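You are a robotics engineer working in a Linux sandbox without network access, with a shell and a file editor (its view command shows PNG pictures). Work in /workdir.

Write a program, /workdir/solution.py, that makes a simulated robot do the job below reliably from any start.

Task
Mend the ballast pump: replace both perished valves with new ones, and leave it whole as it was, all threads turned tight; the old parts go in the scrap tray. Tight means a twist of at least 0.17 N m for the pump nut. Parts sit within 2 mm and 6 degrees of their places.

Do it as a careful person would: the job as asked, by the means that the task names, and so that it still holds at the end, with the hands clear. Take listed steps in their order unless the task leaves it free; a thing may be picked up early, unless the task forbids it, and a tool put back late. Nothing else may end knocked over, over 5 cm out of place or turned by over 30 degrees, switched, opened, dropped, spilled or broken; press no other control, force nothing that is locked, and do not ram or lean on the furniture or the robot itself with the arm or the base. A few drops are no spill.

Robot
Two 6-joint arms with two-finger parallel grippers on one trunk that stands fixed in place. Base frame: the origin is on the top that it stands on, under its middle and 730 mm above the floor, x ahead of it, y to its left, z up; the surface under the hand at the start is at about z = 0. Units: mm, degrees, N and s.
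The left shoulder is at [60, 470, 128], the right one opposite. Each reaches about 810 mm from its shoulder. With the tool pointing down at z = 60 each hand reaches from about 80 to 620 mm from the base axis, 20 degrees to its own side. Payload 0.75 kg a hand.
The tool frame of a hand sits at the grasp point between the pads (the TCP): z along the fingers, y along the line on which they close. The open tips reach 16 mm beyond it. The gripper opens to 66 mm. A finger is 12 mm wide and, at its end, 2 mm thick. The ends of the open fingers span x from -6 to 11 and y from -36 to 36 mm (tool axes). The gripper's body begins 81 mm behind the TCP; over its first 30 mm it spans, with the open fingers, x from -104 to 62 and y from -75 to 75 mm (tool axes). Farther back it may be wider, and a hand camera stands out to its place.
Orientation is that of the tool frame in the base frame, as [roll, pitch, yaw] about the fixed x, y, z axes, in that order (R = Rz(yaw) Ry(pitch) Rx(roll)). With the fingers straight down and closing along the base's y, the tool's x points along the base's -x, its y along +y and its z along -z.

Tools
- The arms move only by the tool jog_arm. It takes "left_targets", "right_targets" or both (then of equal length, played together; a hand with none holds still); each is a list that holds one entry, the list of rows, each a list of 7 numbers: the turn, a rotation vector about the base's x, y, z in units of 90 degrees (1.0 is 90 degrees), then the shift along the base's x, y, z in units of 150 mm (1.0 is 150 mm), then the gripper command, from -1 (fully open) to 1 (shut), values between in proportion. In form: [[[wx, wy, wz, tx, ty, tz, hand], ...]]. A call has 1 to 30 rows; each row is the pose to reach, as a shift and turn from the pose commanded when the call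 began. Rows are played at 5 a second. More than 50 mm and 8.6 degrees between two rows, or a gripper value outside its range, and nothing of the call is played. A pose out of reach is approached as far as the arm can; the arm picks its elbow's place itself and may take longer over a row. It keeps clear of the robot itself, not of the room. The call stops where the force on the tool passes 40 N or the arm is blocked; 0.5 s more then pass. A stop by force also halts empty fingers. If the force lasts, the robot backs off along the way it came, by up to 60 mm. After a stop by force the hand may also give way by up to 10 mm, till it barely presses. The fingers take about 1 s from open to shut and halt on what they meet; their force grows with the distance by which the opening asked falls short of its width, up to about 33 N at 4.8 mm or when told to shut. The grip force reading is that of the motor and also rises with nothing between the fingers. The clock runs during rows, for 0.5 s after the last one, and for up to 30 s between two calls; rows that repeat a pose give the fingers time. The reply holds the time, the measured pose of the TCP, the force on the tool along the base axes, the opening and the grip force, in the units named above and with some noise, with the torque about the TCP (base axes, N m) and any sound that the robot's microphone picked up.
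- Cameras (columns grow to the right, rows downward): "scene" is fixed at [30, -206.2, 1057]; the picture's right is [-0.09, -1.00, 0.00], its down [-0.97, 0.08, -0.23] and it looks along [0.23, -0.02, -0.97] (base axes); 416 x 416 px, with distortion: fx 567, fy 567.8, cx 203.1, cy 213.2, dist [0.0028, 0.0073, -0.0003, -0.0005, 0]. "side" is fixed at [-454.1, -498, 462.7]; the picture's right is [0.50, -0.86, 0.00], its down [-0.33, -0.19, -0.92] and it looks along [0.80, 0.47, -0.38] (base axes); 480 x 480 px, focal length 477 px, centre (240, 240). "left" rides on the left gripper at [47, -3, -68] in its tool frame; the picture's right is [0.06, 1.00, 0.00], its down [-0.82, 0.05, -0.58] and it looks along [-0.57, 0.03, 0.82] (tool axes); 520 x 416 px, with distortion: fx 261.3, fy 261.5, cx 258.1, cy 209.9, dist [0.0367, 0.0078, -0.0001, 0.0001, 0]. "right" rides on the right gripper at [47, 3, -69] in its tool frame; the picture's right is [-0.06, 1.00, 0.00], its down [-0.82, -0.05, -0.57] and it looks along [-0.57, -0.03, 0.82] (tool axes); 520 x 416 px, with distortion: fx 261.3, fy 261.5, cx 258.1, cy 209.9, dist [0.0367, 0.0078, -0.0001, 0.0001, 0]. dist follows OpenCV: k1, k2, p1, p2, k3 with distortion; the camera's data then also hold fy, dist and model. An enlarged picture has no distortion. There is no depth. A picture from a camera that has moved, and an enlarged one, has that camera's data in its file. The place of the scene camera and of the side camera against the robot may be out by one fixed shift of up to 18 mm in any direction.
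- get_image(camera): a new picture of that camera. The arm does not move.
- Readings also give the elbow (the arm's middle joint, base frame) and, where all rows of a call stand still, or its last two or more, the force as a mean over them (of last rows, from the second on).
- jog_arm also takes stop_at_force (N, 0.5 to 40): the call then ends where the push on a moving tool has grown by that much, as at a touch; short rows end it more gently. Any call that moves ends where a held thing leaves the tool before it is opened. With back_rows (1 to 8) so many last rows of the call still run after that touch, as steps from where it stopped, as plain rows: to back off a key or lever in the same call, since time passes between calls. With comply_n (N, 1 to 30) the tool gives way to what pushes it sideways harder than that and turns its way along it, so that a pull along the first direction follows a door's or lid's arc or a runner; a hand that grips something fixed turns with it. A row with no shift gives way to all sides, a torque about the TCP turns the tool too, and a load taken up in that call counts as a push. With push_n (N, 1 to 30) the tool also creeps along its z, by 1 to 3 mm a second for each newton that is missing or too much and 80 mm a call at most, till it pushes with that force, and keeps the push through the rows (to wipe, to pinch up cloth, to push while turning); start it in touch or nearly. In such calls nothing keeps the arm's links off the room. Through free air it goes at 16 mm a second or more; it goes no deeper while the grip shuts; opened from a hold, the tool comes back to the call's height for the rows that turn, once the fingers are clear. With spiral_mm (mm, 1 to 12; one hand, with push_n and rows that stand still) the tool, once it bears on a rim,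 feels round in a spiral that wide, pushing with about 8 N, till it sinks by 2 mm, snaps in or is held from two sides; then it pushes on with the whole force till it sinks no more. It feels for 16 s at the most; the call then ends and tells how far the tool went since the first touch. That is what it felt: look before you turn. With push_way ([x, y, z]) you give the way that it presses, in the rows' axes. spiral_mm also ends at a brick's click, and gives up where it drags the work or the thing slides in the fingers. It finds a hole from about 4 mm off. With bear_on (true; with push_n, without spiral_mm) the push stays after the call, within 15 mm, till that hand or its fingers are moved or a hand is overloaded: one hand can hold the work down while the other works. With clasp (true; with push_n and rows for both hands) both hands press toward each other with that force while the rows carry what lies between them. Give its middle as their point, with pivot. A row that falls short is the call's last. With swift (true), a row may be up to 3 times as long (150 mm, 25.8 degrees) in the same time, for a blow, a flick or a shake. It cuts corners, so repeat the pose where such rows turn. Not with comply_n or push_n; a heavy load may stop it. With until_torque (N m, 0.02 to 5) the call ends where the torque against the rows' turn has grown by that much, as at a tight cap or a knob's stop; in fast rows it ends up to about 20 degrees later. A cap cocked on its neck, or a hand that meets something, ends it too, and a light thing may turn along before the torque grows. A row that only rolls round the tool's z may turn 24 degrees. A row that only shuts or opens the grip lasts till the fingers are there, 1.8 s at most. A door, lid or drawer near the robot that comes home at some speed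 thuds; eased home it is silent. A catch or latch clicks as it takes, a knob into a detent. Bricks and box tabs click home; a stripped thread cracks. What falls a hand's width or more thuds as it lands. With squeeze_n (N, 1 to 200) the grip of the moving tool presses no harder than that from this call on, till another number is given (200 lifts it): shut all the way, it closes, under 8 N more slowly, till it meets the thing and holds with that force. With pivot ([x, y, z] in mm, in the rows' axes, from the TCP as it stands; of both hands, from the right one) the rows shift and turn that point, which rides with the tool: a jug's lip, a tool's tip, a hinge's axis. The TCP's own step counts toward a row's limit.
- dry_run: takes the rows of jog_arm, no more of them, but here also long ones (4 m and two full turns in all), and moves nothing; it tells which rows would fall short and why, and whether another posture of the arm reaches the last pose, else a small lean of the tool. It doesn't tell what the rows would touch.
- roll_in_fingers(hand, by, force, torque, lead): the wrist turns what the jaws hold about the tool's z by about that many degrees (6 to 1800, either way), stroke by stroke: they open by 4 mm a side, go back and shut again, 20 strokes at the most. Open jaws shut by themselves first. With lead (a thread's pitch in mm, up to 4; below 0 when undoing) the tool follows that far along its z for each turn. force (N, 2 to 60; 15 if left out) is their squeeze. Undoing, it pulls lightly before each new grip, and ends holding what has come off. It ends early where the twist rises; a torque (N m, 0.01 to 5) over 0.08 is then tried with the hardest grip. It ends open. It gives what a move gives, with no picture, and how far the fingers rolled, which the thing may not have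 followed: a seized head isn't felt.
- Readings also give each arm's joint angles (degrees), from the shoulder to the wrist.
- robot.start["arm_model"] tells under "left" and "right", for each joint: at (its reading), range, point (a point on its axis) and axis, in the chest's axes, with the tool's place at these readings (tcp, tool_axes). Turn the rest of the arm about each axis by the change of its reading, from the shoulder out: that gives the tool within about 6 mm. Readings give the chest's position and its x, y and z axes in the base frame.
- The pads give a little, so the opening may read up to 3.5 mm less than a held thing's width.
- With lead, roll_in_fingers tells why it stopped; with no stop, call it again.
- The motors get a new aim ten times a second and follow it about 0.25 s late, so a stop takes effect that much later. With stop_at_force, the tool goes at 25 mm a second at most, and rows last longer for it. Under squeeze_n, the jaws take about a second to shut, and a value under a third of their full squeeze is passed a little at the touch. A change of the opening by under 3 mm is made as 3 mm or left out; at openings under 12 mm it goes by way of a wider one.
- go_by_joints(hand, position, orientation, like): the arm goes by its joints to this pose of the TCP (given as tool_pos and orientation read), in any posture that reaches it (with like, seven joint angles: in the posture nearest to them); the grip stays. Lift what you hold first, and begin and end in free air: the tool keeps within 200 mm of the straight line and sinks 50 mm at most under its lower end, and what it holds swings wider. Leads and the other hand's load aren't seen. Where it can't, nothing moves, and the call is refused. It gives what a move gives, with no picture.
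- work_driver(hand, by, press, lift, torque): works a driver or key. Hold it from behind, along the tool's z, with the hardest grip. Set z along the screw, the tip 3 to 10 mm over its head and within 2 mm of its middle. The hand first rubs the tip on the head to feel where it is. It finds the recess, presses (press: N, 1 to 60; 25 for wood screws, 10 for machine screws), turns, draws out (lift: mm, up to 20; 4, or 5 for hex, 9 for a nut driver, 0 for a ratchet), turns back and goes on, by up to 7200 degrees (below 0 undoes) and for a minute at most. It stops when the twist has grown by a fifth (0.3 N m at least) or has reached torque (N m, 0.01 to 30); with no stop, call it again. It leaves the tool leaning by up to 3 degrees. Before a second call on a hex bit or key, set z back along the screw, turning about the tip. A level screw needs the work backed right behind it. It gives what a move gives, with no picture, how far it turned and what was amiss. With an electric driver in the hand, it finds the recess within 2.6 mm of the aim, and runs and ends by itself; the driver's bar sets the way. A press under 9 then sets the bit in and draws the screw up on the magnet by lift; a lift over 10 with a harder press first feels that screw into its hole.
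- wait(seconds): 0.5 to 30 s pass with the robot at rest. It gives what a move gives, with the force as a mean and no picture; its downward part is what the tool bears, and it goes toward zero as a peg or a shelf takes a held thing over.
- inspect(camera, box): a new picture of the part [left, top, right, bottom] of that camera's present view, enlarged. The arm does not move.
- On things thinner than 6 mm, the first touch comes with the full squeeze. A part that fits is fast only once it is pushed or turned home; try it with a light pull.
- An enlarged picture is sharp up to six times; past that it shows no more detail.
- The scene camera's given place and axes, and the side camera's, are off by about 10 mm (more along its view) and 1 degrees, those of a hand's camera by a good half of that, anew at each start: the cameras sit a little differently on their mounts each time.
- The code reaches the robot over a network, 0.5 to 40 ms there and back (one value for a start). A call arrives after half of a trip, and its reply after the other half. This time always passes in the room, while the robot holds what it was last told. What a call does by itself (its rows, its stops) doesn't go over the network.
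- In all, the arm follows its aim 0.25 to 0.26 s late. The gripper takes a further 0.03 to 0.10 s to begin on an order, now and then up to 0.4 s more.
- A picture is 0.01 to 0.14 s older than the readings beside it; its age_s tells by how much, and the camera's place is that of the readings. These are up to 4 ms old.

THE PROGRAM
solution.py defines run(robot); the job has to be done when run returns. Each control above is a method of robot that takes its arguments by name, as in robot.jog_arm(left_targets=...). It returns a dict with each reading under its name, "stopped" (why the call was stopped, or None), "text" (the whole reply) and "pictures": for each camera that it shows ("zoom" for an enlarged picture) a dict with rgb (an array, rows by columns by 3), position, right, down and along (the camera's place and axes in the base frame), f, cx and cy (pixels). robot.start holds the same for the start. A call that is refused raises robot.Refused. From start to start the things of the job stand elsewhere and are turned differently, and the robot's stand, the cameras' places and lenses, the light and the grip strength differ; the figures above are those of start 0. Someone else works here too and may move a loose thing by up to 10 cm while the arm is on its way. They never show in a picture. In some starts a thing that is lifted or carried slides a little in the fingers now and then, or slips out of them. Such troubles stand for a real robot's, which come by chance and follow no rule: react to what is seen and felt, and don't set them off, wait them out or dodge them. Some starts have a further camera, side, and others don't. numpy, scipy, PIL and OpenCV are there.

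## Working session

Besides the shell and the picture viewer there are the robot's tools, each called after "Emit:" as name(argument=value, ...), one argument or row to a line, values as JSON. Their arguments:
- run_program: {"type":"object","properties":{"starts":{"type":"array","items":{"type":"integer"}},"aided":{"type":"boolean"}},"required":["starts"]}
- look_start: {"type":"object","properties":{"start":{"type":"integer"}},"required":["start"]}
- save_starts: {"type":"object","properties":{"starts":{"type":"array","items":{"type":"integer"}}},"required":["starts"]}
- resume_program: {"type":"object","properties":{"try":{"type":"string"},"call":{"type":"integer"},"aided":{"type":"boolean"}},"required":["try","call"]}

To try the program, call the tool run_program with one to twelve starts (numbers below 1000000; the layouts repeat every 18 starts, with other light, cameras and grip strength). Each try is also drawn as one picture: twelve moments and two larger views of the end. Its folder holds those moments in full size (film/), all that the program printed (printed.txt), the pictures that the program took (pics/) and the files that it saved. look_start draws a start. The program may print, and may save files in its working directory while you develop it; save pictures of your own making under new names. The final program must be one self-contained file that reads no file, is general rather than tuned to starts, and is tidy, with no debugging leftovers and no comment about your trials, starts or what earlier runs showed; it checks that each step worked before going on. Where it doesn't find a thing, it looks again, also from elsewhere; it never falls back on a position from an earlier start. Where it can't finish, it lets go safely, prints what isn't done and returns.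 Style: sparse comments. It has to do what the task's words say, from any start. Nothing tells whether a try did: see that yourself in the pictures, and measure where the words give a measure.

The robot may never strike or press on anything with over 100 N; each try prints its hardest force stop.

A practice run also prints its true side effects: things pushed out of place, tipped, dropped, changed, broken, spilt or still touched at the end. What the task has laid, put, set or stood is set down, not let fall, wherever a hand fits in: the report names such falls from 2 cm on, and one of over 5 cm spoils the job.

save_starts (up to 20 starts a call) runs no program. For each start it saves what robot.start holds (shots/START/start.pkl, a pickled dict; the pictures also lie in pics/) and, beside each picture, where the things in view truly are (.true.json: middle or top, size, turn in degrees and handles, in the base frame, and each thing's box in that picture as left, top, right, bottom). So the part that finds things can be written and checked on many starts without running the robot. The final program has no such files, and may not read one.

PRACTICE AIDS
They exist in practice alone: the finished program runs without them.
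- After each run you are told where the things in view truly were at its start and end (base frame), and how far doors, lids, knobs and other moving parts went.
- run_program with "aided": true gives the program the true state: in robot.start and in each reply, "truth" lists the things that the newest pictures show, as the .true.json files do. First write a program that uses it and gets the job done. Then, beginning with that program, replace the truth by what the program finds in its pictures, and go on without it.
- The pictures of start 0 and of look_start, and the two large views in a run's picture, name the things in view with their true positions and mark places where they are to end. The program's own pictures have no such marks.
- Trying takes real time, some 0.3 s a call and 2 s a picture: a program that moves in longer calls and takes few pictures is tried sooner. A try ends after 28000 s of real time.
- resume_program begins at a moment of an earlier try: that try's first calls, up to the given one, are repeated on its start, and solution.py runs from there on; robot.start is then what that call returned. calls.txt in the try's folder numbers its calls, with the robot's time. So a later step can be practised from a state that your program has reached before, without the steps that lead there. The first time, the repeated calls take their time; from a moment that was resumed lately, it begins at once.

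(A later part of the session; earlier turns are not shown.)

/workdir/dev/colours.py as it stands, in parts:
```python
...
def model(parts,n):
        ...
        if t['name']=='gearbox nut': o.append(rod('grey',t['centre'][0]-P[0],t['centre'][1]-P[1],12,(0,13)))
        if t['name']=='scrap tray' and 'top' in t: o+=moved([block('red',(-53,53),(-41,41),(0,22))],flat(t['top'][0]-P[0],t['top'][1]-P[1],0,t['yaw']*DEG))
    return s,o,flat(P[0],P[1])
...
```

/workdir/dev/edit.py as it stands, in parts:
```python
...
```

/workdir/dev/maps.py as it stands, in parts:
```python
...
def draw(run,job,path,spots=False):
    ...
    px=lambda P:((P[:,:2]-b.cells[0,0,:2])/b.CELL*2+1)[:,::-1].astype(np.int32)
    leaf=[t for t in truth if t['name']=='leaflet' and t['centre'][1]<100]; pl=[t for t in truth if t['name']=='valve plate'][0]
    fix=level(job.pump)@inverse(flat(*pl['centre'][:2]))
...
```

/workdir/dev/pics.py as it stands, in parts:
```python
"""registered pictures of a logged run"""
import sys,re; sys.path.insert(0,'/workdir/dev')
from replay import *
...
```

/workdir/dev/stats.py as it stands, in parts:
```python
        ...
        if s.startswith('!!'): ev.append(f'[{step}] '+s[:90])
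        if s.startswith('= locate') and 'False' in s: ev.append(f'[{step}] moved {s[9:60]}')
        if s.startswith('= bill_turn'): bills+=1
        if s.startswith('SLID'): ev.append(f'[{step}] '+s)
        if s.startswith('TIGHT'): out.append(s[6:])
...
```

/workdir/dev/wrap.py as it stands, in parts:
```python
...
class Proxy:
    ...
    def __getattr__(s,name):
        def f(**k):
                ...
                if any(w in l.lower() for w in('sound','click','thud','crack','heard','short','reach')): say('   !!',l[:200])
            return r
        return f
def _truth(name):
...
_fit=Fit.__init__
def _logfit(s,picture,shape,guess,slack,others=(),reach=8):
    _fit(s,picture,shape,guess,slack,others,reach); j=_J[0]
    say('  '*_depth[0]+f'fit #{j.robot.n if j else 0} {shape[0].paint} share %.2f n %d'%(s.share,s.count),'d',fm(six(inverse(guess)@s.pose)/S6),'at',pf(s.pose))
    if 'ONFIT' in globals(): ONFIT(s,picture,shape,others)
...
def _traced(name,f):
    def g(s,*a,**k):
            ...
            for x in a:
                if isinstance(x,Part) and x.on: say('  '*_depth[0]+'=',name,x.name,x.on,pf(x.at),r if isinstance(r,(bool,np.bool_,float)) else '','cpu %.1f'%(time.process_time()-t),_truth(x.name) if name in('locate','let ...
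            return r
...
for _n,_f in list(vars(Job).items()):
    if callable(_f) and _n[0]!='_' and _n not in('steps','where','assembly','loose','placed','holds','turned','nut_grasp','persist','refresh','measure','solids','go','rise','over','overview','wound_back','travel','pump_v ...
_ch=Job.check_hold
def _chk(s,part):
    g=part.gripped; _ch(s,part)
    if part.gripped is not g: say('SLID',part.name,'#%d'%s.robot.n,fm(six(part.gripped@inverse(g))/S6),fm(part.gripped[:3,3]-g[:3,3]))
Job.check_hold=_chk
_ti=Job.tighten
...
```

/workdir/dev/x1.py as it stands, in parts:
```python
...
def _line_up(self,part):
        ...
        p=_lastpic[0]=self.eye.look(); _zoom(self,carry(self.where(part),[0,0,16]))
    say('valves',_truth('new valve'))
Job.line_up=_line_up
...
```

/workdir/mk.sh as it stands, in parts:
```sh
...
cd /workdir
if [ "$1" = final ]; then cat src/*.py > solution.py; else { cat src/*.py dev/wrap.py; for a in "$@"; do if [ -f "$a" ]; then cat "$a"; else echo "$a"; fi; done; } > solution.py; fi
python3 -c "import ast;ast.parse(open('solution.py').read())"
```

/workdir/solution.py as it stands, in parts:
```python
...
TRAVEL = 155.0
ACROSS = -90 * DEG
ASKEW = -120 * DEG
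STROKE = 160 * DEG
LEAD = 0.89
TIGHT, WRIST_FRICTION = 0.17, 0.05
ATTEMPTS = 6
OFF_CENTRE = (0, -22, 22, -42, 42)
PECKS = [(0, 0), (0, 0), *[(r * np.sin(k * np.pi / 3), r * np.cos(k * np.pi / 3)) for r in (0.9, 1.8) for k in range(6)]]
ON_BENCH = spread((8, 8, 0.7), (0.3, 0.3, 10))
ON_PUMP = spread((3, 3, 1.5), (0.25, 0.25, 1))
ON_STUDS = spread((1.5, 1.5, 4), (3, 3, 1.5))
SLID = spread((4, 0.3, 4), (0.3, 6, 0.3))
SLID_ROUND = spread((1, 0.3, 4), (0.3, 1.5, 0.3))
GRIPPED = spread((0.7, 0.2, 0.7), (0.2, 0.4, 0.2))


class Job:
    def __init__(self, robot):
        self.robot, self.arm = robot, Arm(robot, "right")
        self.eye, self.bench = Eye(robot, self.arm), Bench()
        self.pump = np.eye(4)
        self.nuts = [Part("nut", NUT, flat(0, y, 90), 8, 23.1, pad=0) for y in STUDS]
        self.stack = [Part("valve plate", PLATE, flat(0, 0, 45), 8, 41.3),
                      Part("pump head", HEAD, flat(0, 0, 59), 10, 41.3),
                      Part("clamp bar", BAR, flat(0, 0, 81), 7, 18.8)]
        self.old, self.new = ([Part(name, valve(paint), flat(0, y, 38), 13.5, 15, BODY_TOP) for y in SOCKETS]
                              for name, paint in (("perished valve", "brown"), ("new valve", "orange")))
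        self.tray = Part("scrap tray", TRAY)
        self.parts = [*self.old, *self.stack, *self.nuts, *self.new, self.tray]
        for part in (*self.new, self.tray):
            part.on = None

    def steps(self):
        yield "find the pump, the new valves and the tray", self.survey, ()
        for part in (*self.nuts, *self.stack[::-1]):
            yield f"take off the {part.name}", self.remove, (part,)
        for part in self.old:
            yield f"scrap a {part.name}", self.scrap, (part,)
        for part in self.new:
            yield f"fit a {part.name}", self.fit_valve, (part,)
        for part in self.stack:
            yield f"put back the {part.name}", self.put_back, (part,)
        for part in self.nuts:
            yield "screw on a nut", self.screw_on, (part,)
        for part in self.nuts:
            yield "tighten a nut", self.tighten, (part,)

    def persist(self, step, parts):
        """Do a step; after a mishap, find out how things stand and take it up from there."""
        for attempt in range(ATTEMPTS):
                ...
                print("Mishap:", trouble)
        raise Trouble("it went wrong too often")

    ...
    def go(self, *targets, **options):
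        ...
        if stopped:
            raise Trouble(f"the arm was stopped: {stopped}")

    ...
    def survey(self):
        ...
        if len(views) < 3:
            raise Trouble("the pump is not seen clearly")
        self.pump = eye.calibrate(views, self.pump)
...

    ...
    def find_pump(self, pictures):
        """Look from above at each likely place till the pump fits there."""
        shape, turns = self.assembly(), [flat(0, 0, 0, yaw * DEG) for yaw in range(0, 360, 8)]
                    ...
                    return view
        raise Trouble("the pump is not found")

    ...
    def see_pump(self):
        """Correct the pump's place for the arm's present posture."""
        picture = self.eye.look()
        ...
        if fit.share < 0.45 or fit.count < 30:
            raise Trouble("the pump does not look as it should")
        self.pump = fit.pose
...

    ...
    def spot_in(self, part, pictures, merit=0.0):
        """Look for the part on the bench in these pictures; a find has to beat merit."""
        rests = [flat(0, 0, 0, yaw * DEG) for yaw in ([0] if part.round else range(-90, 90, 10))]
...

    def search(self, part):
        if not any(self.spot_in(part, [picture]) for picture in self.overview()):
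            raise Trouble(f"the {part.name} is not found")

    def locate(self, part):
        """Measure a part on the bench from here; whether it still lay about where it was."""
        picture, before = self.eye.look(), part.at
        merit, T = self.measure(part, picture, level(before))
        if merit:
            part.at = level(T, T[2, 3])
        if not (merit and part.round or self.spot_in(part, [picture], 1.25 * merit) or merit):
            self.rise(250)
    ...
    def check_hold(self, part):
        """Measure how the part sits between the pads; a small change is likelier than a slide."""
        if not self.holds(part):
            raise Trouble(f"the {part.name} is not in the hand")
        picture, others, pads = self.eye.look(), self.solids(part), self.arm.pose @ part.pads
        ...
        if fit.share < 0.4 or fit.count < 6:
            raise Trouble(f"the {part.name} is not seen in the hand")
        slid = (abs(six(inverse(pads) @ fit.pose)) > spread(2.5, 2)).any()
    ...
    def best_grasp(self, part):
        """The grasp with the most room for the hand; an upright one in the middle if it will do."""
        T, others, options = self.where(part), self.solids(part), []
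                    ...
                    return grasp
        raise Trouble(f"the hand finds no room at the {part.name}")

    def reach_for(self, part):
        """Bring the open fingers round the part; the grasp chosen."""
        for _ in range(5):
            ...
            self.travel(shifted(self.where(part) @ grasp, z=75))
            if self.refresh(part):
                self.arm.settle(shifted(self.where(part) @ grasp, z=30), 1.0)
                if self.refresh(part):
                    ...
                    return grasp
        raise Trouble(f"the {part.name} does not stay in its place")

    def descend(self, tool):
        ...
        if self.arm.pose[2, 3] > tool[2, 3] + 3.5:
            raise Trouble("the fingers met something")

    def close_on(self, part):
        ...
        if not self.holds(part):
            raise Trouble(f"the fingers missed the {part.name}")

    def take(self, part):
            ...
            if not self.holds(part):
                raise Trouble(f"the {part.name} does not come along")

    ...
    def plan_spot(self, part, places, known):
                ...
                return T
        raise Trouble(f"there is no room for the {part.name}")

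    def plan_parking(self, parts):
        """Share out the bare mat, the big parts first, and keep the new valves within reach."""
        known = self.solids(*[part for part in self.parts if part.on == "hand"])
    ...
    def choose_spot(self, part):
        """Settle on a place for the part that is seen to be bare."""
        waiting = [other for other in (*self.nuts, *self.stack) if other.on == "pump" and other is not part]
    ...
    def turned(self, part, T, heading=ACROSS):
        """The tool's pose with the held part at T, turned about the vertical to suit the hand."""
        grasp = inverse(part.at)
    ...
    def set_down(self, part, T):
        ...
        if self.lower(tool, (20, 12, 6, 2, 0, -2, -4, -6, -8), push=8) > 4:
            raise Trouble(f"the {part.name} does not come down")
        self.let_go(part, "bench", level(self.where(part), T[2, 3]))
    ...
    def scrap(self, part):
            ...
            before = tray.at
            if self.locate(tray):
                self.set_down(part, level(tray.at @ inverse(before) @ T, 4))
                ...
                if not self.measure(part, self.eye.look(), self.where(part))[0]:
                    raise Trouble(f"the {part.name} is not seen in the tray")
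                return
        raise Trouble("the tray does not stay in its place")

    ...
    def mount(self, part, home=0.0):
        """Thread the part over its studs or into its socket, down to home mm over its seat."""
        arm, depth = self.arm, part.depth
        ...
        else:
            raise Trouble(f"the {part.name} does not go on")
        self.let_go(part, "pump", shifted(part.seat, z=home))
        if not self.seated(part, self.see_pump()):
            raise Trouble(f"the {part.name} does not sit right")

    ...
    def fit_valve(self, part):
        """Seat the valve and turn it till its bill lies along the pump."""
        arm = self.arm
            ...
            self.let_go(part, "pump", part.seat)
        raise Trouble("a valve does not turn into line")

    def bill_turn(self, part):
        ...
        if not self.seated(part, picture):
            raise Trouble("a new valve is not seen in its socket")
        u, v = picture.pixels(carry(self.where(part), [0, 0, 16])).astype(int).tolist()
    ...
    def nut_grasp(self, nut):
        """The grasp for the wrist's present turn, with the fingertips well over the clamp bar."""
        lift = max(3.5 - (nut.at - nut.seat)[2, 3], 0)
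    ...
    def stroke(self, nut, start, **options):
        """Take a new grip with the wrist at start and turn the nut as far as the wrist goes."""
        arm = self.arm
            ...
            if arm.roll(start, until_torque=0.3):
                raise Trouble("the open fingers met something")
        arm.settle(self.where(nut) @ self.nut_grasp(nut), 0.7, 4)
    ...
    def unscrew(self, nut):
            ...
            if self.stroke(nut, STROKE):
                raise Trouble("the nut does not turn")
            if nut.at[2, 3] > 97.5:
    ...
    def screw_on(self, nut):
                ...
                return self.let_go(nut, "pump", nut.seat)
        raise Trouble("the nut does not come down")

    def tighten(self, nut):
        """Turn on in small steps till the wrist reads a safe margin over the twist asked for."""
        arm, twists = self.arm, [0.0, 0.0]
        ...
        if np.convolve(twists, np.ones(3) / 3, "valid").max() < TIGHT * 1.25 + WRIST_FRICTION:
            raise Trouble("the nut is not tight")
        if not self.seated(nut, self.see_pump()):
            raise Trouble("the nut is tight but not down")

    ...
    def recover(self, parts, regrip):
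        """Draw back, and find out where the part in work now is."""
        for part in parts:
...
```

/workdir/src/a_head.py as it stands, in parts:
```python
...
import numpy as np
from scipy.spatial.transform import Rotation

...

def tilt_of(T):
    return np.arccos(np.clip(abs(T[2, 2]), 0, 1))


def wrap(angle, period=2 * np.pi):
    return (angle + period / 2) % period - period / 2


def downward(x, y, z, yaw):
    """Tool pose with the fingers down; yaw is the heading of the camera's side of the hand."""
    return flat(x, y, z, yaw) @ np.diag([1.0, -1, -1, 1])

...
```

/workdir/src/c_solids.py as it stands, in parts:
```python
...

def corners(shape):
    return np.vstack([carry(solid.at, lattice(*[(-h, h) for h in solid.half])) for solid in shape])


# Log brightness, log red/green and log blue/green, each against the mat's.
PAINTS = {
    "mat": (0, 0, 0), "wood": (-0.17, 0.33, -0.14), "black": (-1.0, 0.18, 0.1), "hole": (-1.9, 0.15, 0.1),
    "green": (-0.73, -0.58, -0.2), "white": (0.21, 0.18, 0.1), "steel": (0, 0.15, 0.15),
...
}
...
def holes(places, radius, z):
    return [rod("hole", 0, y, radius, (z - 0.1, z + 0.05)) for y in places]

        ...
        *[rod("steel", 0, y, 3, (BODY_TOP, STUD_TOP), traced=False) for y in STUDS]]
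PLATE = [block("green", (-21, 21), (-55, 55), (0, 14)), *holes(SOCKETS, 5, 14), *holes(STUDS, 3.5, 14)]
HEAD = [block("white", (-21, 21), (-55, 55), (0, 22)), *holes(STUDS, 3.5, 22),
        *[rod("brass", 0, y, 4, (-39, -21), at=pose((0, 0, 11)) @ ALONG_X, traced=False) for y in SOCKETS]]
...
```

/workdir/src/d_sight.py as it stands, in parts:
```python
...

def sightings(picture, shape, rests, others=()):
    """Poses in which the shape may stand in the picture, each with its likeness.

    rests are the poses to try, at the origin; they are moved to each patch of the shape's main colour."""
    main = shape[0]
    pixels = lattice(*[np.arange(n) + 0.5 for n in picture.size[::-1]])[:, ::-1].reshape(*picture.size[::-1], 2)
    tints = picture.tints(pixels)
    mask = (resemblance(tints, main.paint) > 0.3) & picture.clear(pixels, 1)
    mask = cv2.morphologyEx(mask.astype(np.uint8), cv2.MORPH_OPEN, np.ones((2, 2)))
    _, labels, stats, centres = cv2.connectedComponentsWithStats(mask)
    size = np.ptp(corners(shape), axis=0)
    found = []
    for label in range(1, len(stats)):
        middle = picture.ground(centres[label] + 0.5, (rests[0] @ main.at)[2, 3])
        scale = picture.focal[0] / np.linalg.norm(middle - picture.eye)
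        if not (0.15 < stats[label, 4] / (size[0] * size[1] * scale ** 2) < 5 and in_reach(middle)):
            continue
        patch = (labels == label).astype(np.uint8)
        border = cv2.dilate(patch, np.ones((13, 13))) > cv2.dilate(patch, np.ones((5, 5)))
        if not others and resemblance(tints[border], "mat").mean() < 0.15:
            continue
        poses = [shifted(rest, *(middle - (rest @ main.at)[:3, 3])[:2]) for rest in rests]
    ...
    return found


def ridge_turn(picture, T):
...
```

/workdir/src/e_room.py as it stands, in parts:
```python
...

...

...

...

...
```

View /tmp/m.png

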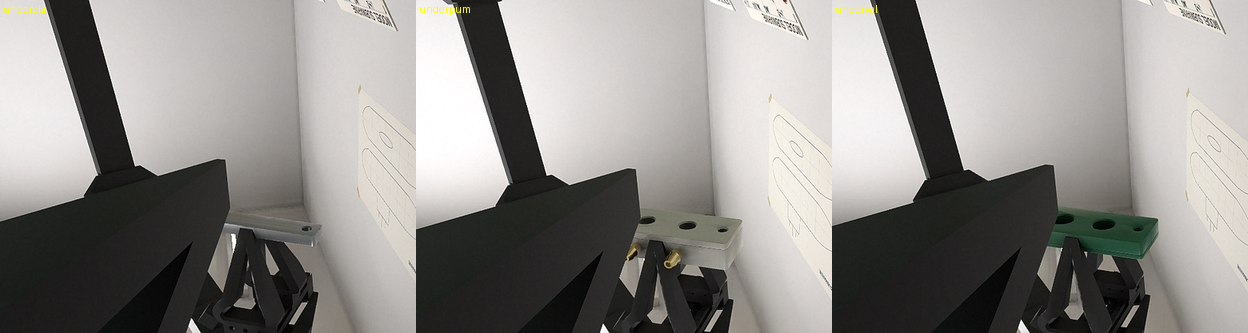

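```bash
cd /workdir && cp -r src src_v4 && python3 - <<'E'
import sys; sys.path.insert(0,'dev')
from edit import Src
s=Src('src/a_head.py')
s.sub("from scipy.spatial.transform import Rotation","from scipy.ndimage import maximum_filter1d\nfrom scipy.spatial.transform import Rotation")
s.sub('''def tilt_of(T):
    return np.arccos(np.clip(abs(T[2, 2]), 0, 1))
''','''def tilt_of(T):
    return np.arccos(np.clip(abs(T[2, 2]), 0, 1))


def lies_flat(T):
    return tilt_of(T) < 3 * DEG and T[2, 3] < 3.5


def apart(A, B):
    return np.linalg.norm(A[:2, 3] - B[:2, 3])
''')
s.save()

s=Src('src/c_solids.py')
s.sub('''PLATE = [block("green", (-21, 21), (-55, 55), (0, 14)), *holes(SOCKETS, 5, 14), *holes(STUDS, 3.5, 14)]
HEAD = [block("white", (-21, 21), (-55, 55), (0, 22)), *holes(STUDS, 3.5, 22),''','''PLATE = [block("green", (-21, 21), (-55, 55), (0, 14)), *holes(SOCKETS, 5, 14), *holes(STUDS, 3.5, 14),
         *holes(SOCKETS, 8.5, 0)]
HEAD = [block("white", (-21, 21), (-55, 55), (0, 22)), *holes(STUDS, 3.5, 22), *holes(SOCKETS, 6, 0),''')
s.sub("(z - 0.1, z + 0.05)","(z - 0.05, z + 0.05)")
s.sub('''def corners(shape):''','''def grown(shape, by):
    return [Solid(s.paint, s.half + by, s.at, s.round) for s in shape]


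def corners(shape):''')
s.sub('''    return np.vstack([carry(solid.at, lattice(*[(-h, h) for h in solid.half])) for solid in shape])
''','''    return np.vstack([carry(solid.at, lattice(*[(-h, h) for h in solid.half])) for solid in shape])


def top_of(solid):
    return solid.at[2, 3] + abs(solid.at[2, :3]) @ solid.half
''')
s.save()

s=Src('src/d_sight.py')
s.fn('sightings','''
def sightings(picture, shape, rests, others=()):
    """Poses in which the shape may stand in the picture, each with its likeness.

    rests are the poses to try, at the origin, the likelier first. They are moved to each patch of the
    shape's main colour that the other solids do not account for, on top of what lies under it."""
    main, middle = shape[0], (rests[0] @ shape[0].at)[:3, 3]
    pixels = lattice(*[np.arange(n) + 0.5 for n in picture.size[::-1]])[:, ::-1].reshape(*picture.size[::-1], 2)
    tints = picture.tints(pixels)
    mask = (resemblance(tints, main.paint) > 0.3) & picture.clear(pixels, 1)
    alike = [solid for solid in others if resemblance(np.array(PAINTS[solid.paint]), main.paint) > 0.2]
    mask[mask] = cast(grown(alike, 4), picture.eye, picture.rays(pixels[mask])) < 0
    mask = cv2.morphologyEx(mask.astype(np.uint8), cv2.MORPH_OPEN, np.ones((2, 2)))
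    _, labels, stats, centres = cv2.connectedComponentsWithStats(mask)
    size = np.ptp(corners(shape), axis=0)
    found = []
    for label in range(1, len(stats)):
        place = picture.ground(centres[label] + 0.5, middle[2])
        scale = picture.focal[0] / np.linalg.norm(place - picture.eye)
        if not (0.15 < stats[label, 4] / (size[0] * size[1] * scale ** 2) < 5 and in_reach(place)):
            continue
        patch = (labels == label).astype(np.uint8)
        border = cv2.dilate(patch, np.ones((13, 13))) > cv2.dilate(patch, np.ones((5, 5)))
        known = cast(others, picture.eye, picture.rays(pixels[border])) >= 0
        if np.maximum(resemblance(tints[border], "mat"), known).mean() < 0.15:
            continue
        for solid in others:
            over = picture.ground(centres[label] + 0.5, top_of(solid) + middle[2])
            if place[2] < over[2] < 110 and solid.distance(over - (0, 0, middle[2] + 1)) < 0:
                place = over
        scored = [likeness(picture, shape, shifted(rest, *(place - carry(rest, main.at[:3, 3]))), others,
                           0.25 * size.max()) for rest in rests]
        found.append(scored[np.argmax([score - 0.03 * k / len(rests) for k, (score, _) in enumerate(scored)])])
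    return found
''')
s.save()

s=Src('src/e_room.py')
s.sub('''        grown = [Solid(s.paint, s.half + 5, s.at, s.round) for s in known]
        seen[seen] = cast(grown, picture.eye, rays[seen]) < 0''','''        seen[seen] = cast(grown(known, 5), picture.eye, rays[seen]) < 0''')
s.sub('''    def room_for(''','''    def relief(self, known):
        """The height of what may stand on or near each cell."""
        top = 23 + 2.7 * np.maximum(6 - self.edge, 0)
        for solid in known:
            if top_of(solid) > 23:
                near = solid.distance(self.cells + (0, 0, solid.at[2, 3])) < 10
                top[near] = np.maximum(top[near], top_of(solid))
        return top

    def room_for(''')
a=s.s.index('PAD = 3.3')
s.s=s.s[:a]+'''ACROSS = -90 * DEG
STANCES = {"upright": (0, 0, 0), "on edge": (0, 90, 0), "on its side": (-90, 0, 0), "upside down": (180, 0, 0)}


class Part:
    """A loose thing. It is on the "bench", the "pump", the "tray" or in the "hand"; at is its pose there.

    seat is its pose on the pump, grip the height of the pads over its base and entry the height
    of its base where it meets stud or socket."""

    def __init__(self, name, form, seat=None, grip=0.0, entry=STUD_TOP, pad=3.3):
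        self.name, self.form, self.seat, self.upright_grip, self.entry = name, form, seat, grip, entry
        self.pads = pose((pad, 0, 11))
        self.stances = ["upright", "on its side" if form[0].round else "on edge"][:1 + (seat is not None)]
        self.on, self.at = "pump", seat
        self.frame = self.gripped = None
        self.lay("upright")

    def lay(self, stance):
        """From now on the part's axes are those in which it rests in this stance."""
        self.stance, self.upright, self.spot = stance, stance == "upright", None
        turn = pose(turn=np.array(STANCES[stance]) * DEG)
        box = corners(moved(self.form[:1], turn))
        self.size = np.ptp(box, axis=0)
        self.shape, self.grip = self.form, self.upright_grip
        if not self.upright:
            self.shape = moved(self.form, shifted(turn, *(self.size * (0, 0, 0.5) - box.mean(0))))
            self.grip = max(self.size[2] - 10, self.size[2] / 2 + 1)
        self.round = self.form[0].round and stance != "on its side"
        self.width = self.size[0] - 0.8
        self.opening = self.width + (12 if self.round else 16)

    @property
    def depth(self):
        return self.entry - self.seat[2, 3]

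    def grasp(self, heading, lean=0.0, along=0.0):
        """The tool's pose on the part, in the part's axes."""
        middle = downward(0, along, self.grip + 5 * abs(np.sin(lean)), heading)
        return middle @ pose(turn=(0, lean, 0)) @ inverse(self.pads)

    def tipping(self):
        """The tool's poses for taking a fallen part and for letting it go past its tipping point,
        and the pose in which the part then comes to rest."""
        if self.form[0].round:
            grasp, turn, rest = self.grasp(ACROSS, 34 * DEG), (78 * DEG, 0, 0), np.eye(4)
        else:
            grasp, turn, rest = self.grasp(ACROSS), (0, -40 * DEG, 0), flat(-0.9 * self.grip, 0)
        return grasp, nudged(grasp @ self.pads, np.r_[0, 0, 0, turn]) @ inverse(self.pads), rest

    def footprint(self, z=6.0):
        box = corners(self.shape)
        return lattice(*[np.linspace(low, high, int((high - low) / 10) + 2)
                         for low, high in zip(box.min(0)[:2], box.max(0)[:2])], [z])
'''
s.save()
E
cat > src/f_job.py <<'E'


# ---------------------------------------------------------------- the job

TRAVEL = 155.0
SLANT = -120 * DEG
STROKE = 160 * DEG
LEAD, THREAD = 0.89, 7.0
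TIGHT, WRIST_FRICTION = 0.17, 0.05
ATTEMPTS = 8
PECKS = [(0, 0), (0, 0), *[(r * np.sin(k * np.pi / 3), r * np.cos(k * np.pi / 3)) for r in (0.9, 1.8) for k in range(6)]]
LEANS = [pose(turn=np.array(turn) * DEG) for turn in ((0, 0, 0), (18, 0, 0), (-18, 0, 0), (0, 25, 0), (0, -25, 0))]

# How far a thing may be from where it is thought to be, along and about its axes
ON_BENCH = spread((8, 8, 0.7), (0.3, 0.3, 10))
ASKEW = spread((8, 8, 6), (10, 10, 10))
SEEN = spread(1.5, (1.5, 1.5, 3))
ON_PUMP = spread((3, 3, 1.5), (0.25, 0.25, 1))
ON_STUDS = spread((1.5, 1.5, 4), (3, 3, 1.5))
SLID = spread((4, 0.3, 4), (0.3, 6, 0.3))
SLID_ROUND = spread((1, 0.3, 4), (0.3, 1.5, 0.3))
GRIPPED = spread((0.7, 0.2, 0.7), (0.2, 0.4, 0.2))


class Job:
    def __init__(self, robot):
        self.robot, self.arm = robot, Arm(robot, "right")
        self.eye, self.bench = Eye(robot, self.arm), Bench()
        self.pump = np.eye(4)
        self.nuts = [Part("nut", NUT, flat(0, y, 90), 8, pad=0) for y in STUDS]
        self.stack = [Part("valve plate", PLATE, flat(0, 0, 45), 8),
                      Part("pump head", HEAD, flat(0, 0, 59), 10),
                      Part("clamp bar", BAR, flat(0, 0, 81), 7)]
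        self.old, self.new = ([Part(name, valve(paint), flat(0, y, 38), 13.5, BODY_TOP) for y in SOCKETS]
                              for name, paint in (("perished valve", "brown"), ("new valve", "orange")))
        self.tray = Part("scrap tray", TRAY)
        self.parts = [*self.old, *self.stack, *self.nuts, *self.new, self.tray]
        for part in (*self.new, self.tray):
            part.on = None

    def steps(self):
        yield "find the pump, the new valves and the tray", self.survey, ()
        for part in (*self.nuts, *self.stack[::-1]):
            yield f"take off the {part.name}", self.park, (part,)
        for part in self.old:
            yield f"scrap a {part.name}", self.scrap, (part,)
        for part in self.new:
            yield f"fit a {part.name}", self.fit_valve, (part,)
        for part in self.stack:
            yield f"put back the {part.name}", self.put_back, (part,)
        for part in self.nuts:
            yield "screw on a nut", self.screw_on, (part,)
        for part in self.nuts:
            yield "tighten a nut", self.tighten, (part,)

    def persist(self, step, parts):
        """Do a step; after a mishap, find out how things stand and take it up from there."""
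        for attempt in range(ATTEMPTS):
            try:
                if attempt:
                    self.recover(parts, regrip=attempt % 2 == 0)
                return step(*parts)
            except (Trouble, self.robot.Refused) as trouble:
                print("Mishap:", trouble)
        raise Trouble("it went wrong too often")

    # What is where

    def where(self, part):
        frames = {"bench": np.eye(4), "pump": self.pump, "tray": self.tray.at, "hand": self.arm.pose}
        return frames[part.on] @ part.at

    def all_on(self, place):
        return [part for part in self.parts if part.on == place]

    def assembly(self):
        return PUMP + [solid for part in self.all_on("pump") for solid in moved(part.shape, part.at)]

    def placed(self, parts):
        return [solid for part in parts if part.on for solid in moved(part.shape, self.where(part))]

    def solids(self, *but):
        return ROBOT + moved(PUMP, self.pump) + self.placed(part for part in self.parts if part not in but)

    # Moving about

    def go(self, *targets, **options):
        stopped = self.arm.move(*targets, **options)
        if stopped:
            raise Trouble(f"the arm was stopped: {stopped}")

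    def rise(self, height=TRAVEL):
        here = self.arm.pose
        if here[2, 3] < height - 3:
            self.go(self.arm.attainable(shifted(here, z=height - here[2, 3])), step=12, hold=1)

    def clear_heights(self, poses, least):
        """For each tool pose, the height from least up at which the hand and its load clear everything."""
        load = self.all_on("hand")
        points = np.vstack([hull(self.arm.width), *[carry(part.at, part.footprint(0)) for part in load]])
        points = np.array([carry(T, points) - (0, 0, T[2, 3]) for T in poses])
        tops = self.bench.sample(self.bench.relief(self.solids(*load)), points)
        return np.clip((tops + 12 - points[..., 2]).max(1), least, 240)

    def travel(self, target):
        """Go to target over the top of things; a load is carried slowly and low."""
        arm = self.arm
        least, step = (0, 15) if self.all_on("hand") else (TRAVEL, 30)
        end = arm.attainable(shifted(target, z=max(least - target[2, 3], 0)))
        way = [arm.pose, *(arm.chain(q)[0] for q in arm.line(end, step))]
        heights = maximum_filter1d(self.clear_heights(way, least), 3)
        self.rise(heights[0])
        way = [shifted(T, z=height - T[2, 3]) for T, height in zip(way[1:], heights[1:])]
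        self.go(*[arm.attainable(T) if T[2, 3] > TRAVEL + 1 else T for T in way], step=1.2 * step)
        if np.linalg.norm(gap(way[-1], target)[:3]) > 3:
            self.go(arm.attainable(target), step=15)

    def hover(self, target):
        if np.linalg.norm(gap(self.arm.pose, target)[:3]) > 15:
            self.travel(target)
        self.arm.settle(target, 1.5)

    def lower(self, target, heights, push=11.0):
        """Go down through these heights over target till something bears; the height reached."""
        for height in heights:
            if self.arm.move(shifted(target, z=height), step=4, free=False) or self.arm.force[2] > push:
                break
        return self.arm.pose[2, 3] - target[2, 3]

    # The first look round

    def survey(self):
        arm, eye = self.arm, self.eye
        left = Arm(self.robot, "left")
        if left.pose[1, 3] < 330:
            left.move(downward(300, 450, 300, np.pi))
        scene = Picture(self.robot.get_image(camera="scene")["pictures"]["scene"])
        scene.mat = mat_tint([scene])
        pictures = list(self.overview())
        eye.mat = mat_tint(pictures)
        eye.mount = fit_mount(pictures, arm.width, eye.mount)
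        views = [self.find_pump([scene, *map(eye.register, pictures)])]
        for x, y, z, heading in ((0, 0, 215, 150), (0, 0, 215, 200), (0, 20, 190, 270), (0, 0, 190, 315)):
            self.pump = eye.calibrate(views, self.pump)
            target = self.pump @ downward(x, y, z, heading * DEG)
            if arm.reaches(target):
                self.go(target)
                pictures.append(eye.look())
                views += self.pump_views(pictures[-1:], spread(10, 3), 12)
        if len(views) < 3:
            raise Trouble("the pump is not seen clearly")
        self.pump = eye.calibrate(views, self.pump)
        views += self.pump_views(map(eye.register, pictures[:-3]), spread(3, 1), 8)
        self.pump = eye.calibrate(views, self.pump)
        pictures = list(map(eye.register, pictures))
        missing = [part for part in (self.tray, *self.new) if not self.spot_in(part, pictures)]
        for picture in pictures:
            self.bench.note(picture, self.solids(), clear_only=True)
        for part in missing:
            self.hunt(part)

    def overview(self, heading=np.pi):
        self.rise(250)
        for x, y in ((370, -290), (260, -290), (140, -290), (20, -210), (140, -70), (260, -70), (370, -70)):
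            target = downward(x, y, 250, heading)
            if self.arm.reaches(target):
                self.go(target)
                yield self.eye.look()

    def find_pump(self, pictures):
        """Look from above at each likely place till the pump fits there."""
        shape, turns = self.assembly(), [flat(0, 0, 0, yaw * DEG) for yaw in range(0, 360, 8)]
        for picture in pictures:
            for _, rough in best_first(sightings(picture, shape, turns))[:2]:
                x, y = rough[:2, 3]
                if not self.arm.reaches(downward(x - 10, y, 280, np.pi)):
                    continue
                self.go(downward(x - 10, y, 280, np.pi))
                close = self.eye.look()
                guesses = best_first(likeness(close, shape, shifted(turn, x, y), reach=70) for turn in turns)[:10]
                fits = [Fit(close, shape, likeness(close, shape, T, reach=14)[1], spread(20, 5), reach=14)
                        for _, T in guesses]
                self.pump = max(fits, key=lambda fit: fit.share * fit.count).pose
                for view in self.pump_views([close], spread(20, 5), 8, 0.68):
                    return view
        raise Trouble("the pump is not found")

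    def pump_views(self, pictures, slack, reach, share=0.6):
        fits = [(picture, Fit(picture, self.assembly(), self.pump, slack, reach=reach)) for picture in pictures]
        return [(picture.q, inverse(picture.camera) @ fit.pose) for picture, fit in fits
                if fit.share > share and fit.count > 80]

    # Keeping track

    def see_pump(self):
        """Correct the pump's place for the arm's present posture."""
        picture = self.eye.look()
        loose = self.placed(part for part in self.parts if part.on != "pump")
        fit = Fit(picture, self.assembly(), level(self.pump), ON_PUMP, loose)
        if fit.share < 0.45 or fit.count < 30:
            raise Trouble("the pump does not look as it should")
        self.pump = fit.pose
        return picture

    def measure(self, part, picture, guess, slack=ON_BENCH, share=0.5):
        """The merit, 0 if the part is not seen there, and the pose of its best fit near guess."""
        others = self.solids(part)
        fit = Fit(picture, part.shape, guess, slack, others)
        alike = likeness(picture, part.shape, fit.pose, others)[0]
        return (fit.share > share and fit.count >= 10 and alike > 0.1) * alike * fit.share * fit.count, fit.pose

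    def sighted(self, part, picture):
        yaws = [0] if part.round else sorted(range(-180, 180, 10), key=abs)
        before = yaw_of(self.where(part)) if part.on else 0.0
        rests = [flat(0, 0, 0, before + yaw * DEG) for yaw in yaws]
        return [found for found in sightings(picture, part.shape, rests, self.solids(part)) if found[0] > 0.1]

    def was_bare(self, T):
        return self.bench.sample(self.bench.edge, T[:3, 3]) > -6

    def spot_in(self, part, pictures, merit=0.0):
        """Look for the part on the bench in these pictures; a find has to beat merit."""
        found = [(score, level(T), picture) for picture in pictures for score, T in self.sighted(part, picture)
                 if T[2, 3] < 10]
        fits = [self.measure(part, picture, T, share=0.5 if self.was_bare(T) else 0.75)
                for _, T, picture in best_first(found)[:6]]
        T = best_first([(merit, None), *fits])[0][1]
        if T is not None:
            part.on, part.at = "bench", level(T)
        return T is not None

    def locate(self, part):
        """Measure a part on the bench from here; whether it still lay about where it was."""
        picture, before = self.eye.look(), part.at
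        if lies_flat(before):
            merit, T = self.measure(part, picture, level(before))
            T = level(T, T[2, 3])
        else:
            merit, T = self.measure(part, picture, before, 2 * SEEN)
        if merit:
            part.at = T
        if not (merit and part.round or self.spot_in(part, [picture], 1.25 * merit) or merit):
            self.rise(240)
            if not self.spot_in(part, [self.eye.look()]):
                self.hunt(part)
            return False
        self.bench.note(picture, self.solids(), clear_only=True)
        return apart(before, part.at) < 15

    def refresh(self, part):
        if part.on != "pump":
            return self.locate(part)
        self.see_pump()
        return True

    def holds(self, part):
        return self.arm.opening == 0 and abs(self.arm.width - part.width) < 3

    def check_hold(self, part):
        """Measure how the part sits between the pads; a small change is likelier than a slide."""
        if not self.holds(part):
            raise Trouble(f"the {part.name} is not in the hand")
        picture, others, pads = self.eye.look(), self.solids(part), self.arm.pose @ part.pads
        held = inverse(part.pads) @ part.gripped
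        shape = moved(part.shape, held)
        fit = Fit(picture, shape, pads, SLID_ROUND if part.round else SLID, others, 14)
        if fit.share < 0.4 or fit.count < 6:
            return False
        slid = (abs(six(inverse(pads) @ fit.pose)) > spread(2.5, 2)).any()
        if not slid:
            fit = Fit(picture, shape, pads, GRIPPED, others, 8)
        part.at = inverse(self.arm.pose) @ fit.pose @ held
        if slid:
            part.gripped = part.at
        return True

    # Taking

    def best_grasp(self, part):
        """The grasp with the most room for the hand; an upright one in the middle if it will do."""
        T, others, options = self.where(part), self.solids(part), []
        if part.on == "pump":
            return part.grasp(ACROSS if self.arm.reaches(T @ part.grasp(ACROSS)) else -ACROSS)
        headings = np.arange(0, 360, 15) * DEG if part.round else (ACROSS, -ACROSS)
        alongs = [0] if part.round else part.size[1] * np.array([0, -0.2, 0.2, -0.38, 0.38])
        for heading, lean, along in lattice(headings, np.arange(-36, 37, 12) * DEG, alongs):
            tool = T @ part.grasp(heading, lean, along)
            lift = max(0.0, -carry(tool, hull(part.opening + 2))[:, 2].min())
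            tool = shifted(tool, z=lift)
            room = self.bench.clearance(carry(tool, hull(part.opening + 2)), others).min()
            awkward = abs(wrap(yaw_of(tool) - SLANT if part.round else heading - ACROSS))
            cost = 1.5 * awkward + 20 * abs(lean) + 10 * tilt_of(tool) + abs(along) / 4 + lift
            if room > -6 and lift < 6:
                options.append((min(room, 12, 3 * room) - cost, tool))
        for margin in (12 * DEG, 5 * DEG):
            for _, tool in best_first(options):
                if self.arm.reaches(shifted(tool, z=30), margin):
                    return inverse(T) @ tool
        raise Trouble(f"the hand finds no room at the {part.name}")

    def reach_for(self, part, wanted=None):
        """Bring the open fingers round the part; the grasp chosen."""
        for _ in range(5 if wanted is None else 1):
            grasp, stance = self.best_grasp(part) if wanted is None else wanted, part.stance
            self.arm.opening = part.opening
            self.travel(shifted(self.where(part) @ grasp, z=75))
            before = self.where(part)
            if self.refresh(part) and abs(gap(before, self.where(part))[5]) < 30 * DEG or part.round and False:
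                self.arm.settle(shifted(self.where(part) @ grasp, z=30), 1.0)
                if self.refresh(part):
                    self.descend(self.where(part) @ grasp)
                    return grasp
        raise Trouble(f"the {part.name} does not stay in its place")

    def descend(self, tool):
        self.arm.settle(shifted(tool, z=18), 1.0)
        if self.lower(tool, (12, 6, 0.5)) < 5 and self.arm.force[2] < 11:
            self.arm.settle(tool, 0.7, 5)
        if self.arm.pose[2, 3] > tool[2, 3] + 3.5:
            raise Trouble("the fingers met something")

    def close_on(self, part):
        self.arm.grip(0)
        if not self.holds(part):
            raise Trouble(f"the fingers missed the {part.name}")

    def take(self, part, grasp=None):
        arm = self.arm
        if part.on == "hand":
            return
        if part in self.nuts and part.on == "pump":
            grasp = self.unscrew(part)
        else:
            grasp = self.reach_for(part, grasp)
            self.close_on(part)
        T, clear = self.where(part), 10.0
        if part.on == "pump":
            part.frame, clear = self.pump, clear + part.entry - part.at[2, 3]
        part.on, part.at = "hand", inverse(grasp)
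        part.at[::2, 3] = (inverse(arm.pose) @ T)[::2, 3]
        part.gripped = part.at
        for height in np.arange(10, clear + 10, 10):
            self.go(shifted(T @ inverse(part.at), z=min(height, clear + 2)), step=4, free=False)
            if arm.force[2] < -16:
                arm.grip(part.opening)
            if not self.holds(part):
                raise Trouble(f"the {part.name} does not come along")

    # Putting down

    def plan_spot(self, part, places, known, tools, area):
        """The place nearest the pump that has room for the area and for the hand in each of these poses."""
        yaws = np.arange(-180, 180, 30) * DEG
        if part.on == "hand":
            tools = [self.turned(part, np.eye(4)), *tools]
        points = np.vstack([area, *[carry(tool, hull(part.opening + 2)) for tool in tools]])
        room = self.bench.room_for(points + (0, 0, places[0, 2]), yaws, places * (1, 1, 0), known)
        cost = np.linalg.norm(places - self.pump[:3, 3], axis=1) / 25 + abs(wrap(yaws + 30 * DEG))[:, None]
        score = np.where(room > 3, np.minimum(room, 20) - cost, -np.inf)
        for k in np.argsort(-score, None)[:400]:
            turn, place = np.unravel_index(k, score.shape)
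            T = flat(*places[place], yaws[turn])
            if score[turn, place] > -np.inf and all(self.arm.reaches(shifted(T @ tool, z=45), 15 * DEG) for tool in tools):
                return T
        raise Trouble(f"there is no room for the {part.name}")

    def plan_parking(self, parts):
        """Share out the bare mat, the big parts first, and keep the new valves within reach."""
        known = self.solids(*[part for part in parts if part.on != "pump"])
        known += [rod("mat", *part.at[:2, 3], 24, (0, 24)) for part in self.new if part.on == "bench" and part not in parts]
        places = lattice(np.arange(-36, 430, 12), np.arange(-400, 30, 12), [0])
        for part in sorted(parts, key=lambda part: -len(part.footprint()) - 1000 * (not part.upright)):
            tools, area = [part.grasp(ACROSS)], part.footprint()
            if not part.upright:
                *tools, rest = part.tipping()
                area = np.vstack([carry(rest @ flat(x, 0), area) for x in (-14, 0, 14)] + [area])
            part.spot = self.plan_spot(part, places, known, tools, area)
            reach = part.opening / 2 + 6
            known += moved([*part.shape, block("mat", (-reach, reach), (-8, 8), (0, 20))], part.spot)

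    def choose_spot(self, part):
        """Settle on a place for the part that is seen to be bare."""
        waiting = [other for other in (*self.nuts, *self.stack) if other.on == "pump" and other is not part]
        for _ in range(5):
            if part.spot is None:
                self.plan_parking([part, *waiting] if self.old[0].on == "pump" else [part])
            self.travel(shifted(part.spot @ part.grasp(ACROSS), z=150))
            self.bench.note(self.eye.look(), self.solids())
            if self.bench.clearance(carry(part.spot, part.footprint()), self.solids(part)).min() > 2:
                return
            part.spot = None
        raise Trouble(f"there is no room for the {part.name}")

    def turned(self, part, T, heading=ACROSS):
        """The tool's pose with the held part at T, turned about the vertical to suit the hand."""
        grasp = inverse(part.at)
        turn = heading - yaw_of(grasp)
        return T @ flat(0, 0, 0, turn if part.round else (turn - wrap(turn, np.pi)) * part.upright) @ grasp

    def set_down(self, part, T):
        self.travel(shifted(self.turned(part, T), z=35))
        doubt = 4 if self.check_hold(part) else 12
        tool = self.turned(part, T)
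        self.arm.settle(shifted(tool, z=28), 1.5)
        if self.lower(tool, (20, 12, 6, 2, 0, -2, -4, -6, -8), push=8) > doubt:
            raise Trouble(f"the {part.name} does not come down")
        self.let_go(part, "bench", level(self.where(part), T[2, 3]))

    def let_go(self, part, on, at):
        self.arm.grip(part.opening)
        part.on, part.at = on, at
        self.go(self.arm.pose @ pose((0, 0, -30)), step=6)

    def park(self, part):
        """Bring the part to a bare place on the mat, and stand it up there if it has fallen over."""
        self.choose_spot(part)
        spot, stance = part.spot, part.stance
        self.take(part)
        if part.stance != stance:
            raise Trouble(f"the {part.name} has fallen over")
        part.spot = None
        self.set_down(part, spot)
        if part.round and not part.upright:
            part.at = flat(*part.at[:3, 3], yaw_of(spot))
        self.locate(part)
        while not part.upright:
            self.tip(part)

    def scrap(self, part):
        tray = self.tray
        if part.on == "tray":
            return
        self.take(part)
        for _ in range(4):
            places = carry(level(tray.at, 4), lattice((-20, 20), (-8, 0, 8), [0]))
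            T = self.plan_spot(part, places, self.solids(part, tray) + moved(TRAY[1:], tray.at), [], part.footprint())
            self.travel(shifted(self.turned(part, T), z=70))
            before = tray.at
            if self.locate(tray) and abs(wrap(yaw_of(tray.at) - yaw_of(before))) < 20 * DEG:
                self.set_down(part, level(tray.at @ inverse(before) @ T, 4))
                part.on, part.at = "tray", inverse(tray.at) @ part.at
                if not self.measure(part, self.eye.look(), self.where(part))[0]:
                    raise Trouble(f"the {part.name} is not seen in the tray")
                return
        raise Trouble("the tray does not stay in its place")

    # The pump

    def mount(self, part, home=0.0):
        """Thread the part over its studs or into its socket, down to home mm over its seat."""
        arm, depth = self.arm, part.depth
        if not part.upright or part.on == "bench" and not lies_flat(part.at):
            self.park(part)
        self.take(part)
        if tilt_of(part.at) > 15 * DEG or abs((inverse(part.at) @ part.pads)[1, 3]) > 12:
            self.park(part)
            self.take(part)
        self.pump = (self.old[self.new.index(part)] if part in self.new else part).frame

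        def tool(x=0.0, y=0.0):
            seat = self.pump @ shifted(part.seat, x, y)
            if part.round:
                return self.turned(part, seat, SLANT if part in self.nuts else ACROSS)
            return seat @ inverse(part.at)

        heights = [depth, *np.arange(depth - 3, home + 2, -5), *(home + np.array([1, -1, -3, -5]))]
        self.travel(shifted(tool(), z=depth + 18))
        for x, y in PECKS:
            arm.settle(shifted(tool(x, y), z=depth + 12), 1.5)
            if not self.check_hold(part):
                raise Trouble(f"the {part.name} is not seen in the hand")
            arm.settle(shifted(tool(x, y), z=depth + 4), 0.4, 10)
            reached = self.lower(tool(x, y), heights)
            if reached < home + min(4, 0.6 * (depth - home)):
                break
        else:
            raise Trouble(f"the {part.name} does not go on")
        if part in self.nuts and reached < home - 3.5:
            part.lay("upside down")
            raise Trouble("the nut slides over the thread: it is upside down")
        self.let_go(part, "pump", shifted(part.seat, z=home))
        if not self.seated(part, self.see_pump()):
            raise Trouble(f"the {part.name} does not sit right")

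    def seated(self, part, picture):
        slack = ON_STUDS * (1, 1, 0.2 if part in self.new else 1, 1, 1, 1)
        merit, T = self.measure(part, picture, self.where(part), slack)
        return merit > 0 and (abs(gap(self.where(part), T)) < spread((2.5, 2.5, 3), 8 if part.round else 3)).all()

    def put_back(self, part):
        if part.on != "pump" or part.at[2, 3] > part.seat[2, 3]:
            self.mount(part)

    def fit_valve(self, part):
        """Seat the valve and turn it till its bill lies along the pump."""
        arm = self.arm
        self.put_back(part)
        for _ in range(8):
            turn = self.bill_turn(part)
            if abs(turn) < 3 * DEG:
                return
            turn = np.clip(turn, -40 * DEG, 40 * DEG)
            self.descend(self.where(part) @ downward(0, 0, part.grip + 11, ACROSS + turn / 2))
            self.close_on(part)
            arm.roll(arm.q[5] + turn, 8 * DEG)
            self.let_go(part, "pump", part.seat)
        raise Trouble("a valve does not turn into line")

    def bill_turn(self, part):
        self.arm.opening = part.opening
        self.hover(shifted(self.where(part) @ part.grasp(ACROSS), z=30))
        picture = self.see_pump()
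        if not self.seated(part, picture):
            raise Trouble("a new valve is not seen in its socket")
        u, v = picture.pixels(carry(self.where(part), [0, 0, 16])).astype(int).tolist()
        close = self.eye.look([u - 55, v - 44, u + 55, v + 44])
        fit = Fit(close, part.shape, self.where(part), spread((2, 2, 0.5), (0.5, 0.5, 0.01)), self.solids(part), 20)
        return ridge_turn(close, fit.pose)

    # The nuts

    def nut_grasp(self, nut):
        """The grasp for the wrist's present turn, with the fingertips well over the clamp bar."""
        lift = max(3.5 - (nut.at - nut.seat)[2, 3], 0)
        return shifted(nut.grasp(yaw_of(inverse(self.where(nut)) @ self.arm.pose)), z=lift)

    def reach_nut(self, nut, start):
        self.arm.opening = nut.opening
        self.hover(shifted(self.where(nut) @ nut.grasp(SLANT), z=28))
        self.see_pump()
        self.arm.roll(start)
        self.descend(self.where(nut) @ self.nut_grasp(nut))

    def stroke(self, nut, start, **options):
        """Take a new grip with the wrist at start and turn the nut as far as the wrist goes."""
        arm = self.arm
        if arm.opening == 0:
            arm.grip(nut.opening)
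            if arm.roll(start, until_torque=0.3):
                raise Trouble("the open fingers met something")
        arm.settle(self.where(nut) @ self.nut_grasp(nut), 0.7, 4)
        self.close_on(nut)
        stopped = arm.roll(-start, **options)
        nut.at = shifted(nut.at, z=max(LEAD * np.sign(start), nut.seat[2, 3] - nut.at[2, 3]))
        return stopped

    def unscrew(self, nut):
        self.reach_nut(nut, STROKE)
        for stroke in range(20):
            if self.stroke(nut, STROKE):
                raise Trouble("the nut does not turn")
            if nut.at[2, 3] > nut.seat[2, 3] + THREAD + 0.5 and stroke > 1:
                break
        nut.at = shifted(nut.seat, z=THREAD)
        return self.nut_grasp(nut)

    def screw_on(self, nut):
        if nut.on != "pump":
            self.mount(nut, THREAD)
        self.reach_nut(nut, -STROKE)
        for _ in range(14):
            if self.stroke(nut, -STROKE, step=13 * DEG, until_torque=0.12):
                return self.let_go(nut, "pump", nut.seat)
        raise Trouble("the nut does not come down")

    def tighten(self, nut):
        """Turn on in small steps till the wrist reads a safe margin over the twist asked for."""
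        arm, twists = self.arm, [0.0, 0.0]
        if nut.on != "pump" or nut.at[2, 3] > nut.seat[2, 3]:
            self.screw_on(nut)
        self.reach_nut(nut, -50 * DEG)
        self.close_on(nut)
        while len(twists) < 50 and np.mean(twists[-3:]) < TIGHT * 1.6 + WRIST_FRICTION:
            arm.jog([arm.aim + np.r_[np.zeros(5), 2 * DEG]] * 3)
            twists.append(arm.twist)
        self.let_go(nut, "pump", nut.seat)
        if np.convolve(twists, np.ones(3) / 3, "valid").max() < TIGHT * 1.25 + WRIST_FRICTION:
            raise Trouble("the nut is not tight")
        if not self.seated(nut, self.see_pump()):
            raise Trouble("the nut is tight but not down")

    # Mishaps

    def recover(self, parts, regrip):
        """Draw back, and find out where the part in work now is."""
        for part in parts:
            if part.on == "hand" and self.holds(part):
                self.rise(self.clear_heights([self.arm.pose], 0)[0])
                if not regrip:
                    return
                self.park(part)
            if part.on == "hand":
                part.on, part.at = "bench", level(self.where(part))
            self.arm.grip(part.opening)
            self.rise()
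            if not self.examine(part, self.where(part)):
                self.hunt(part)

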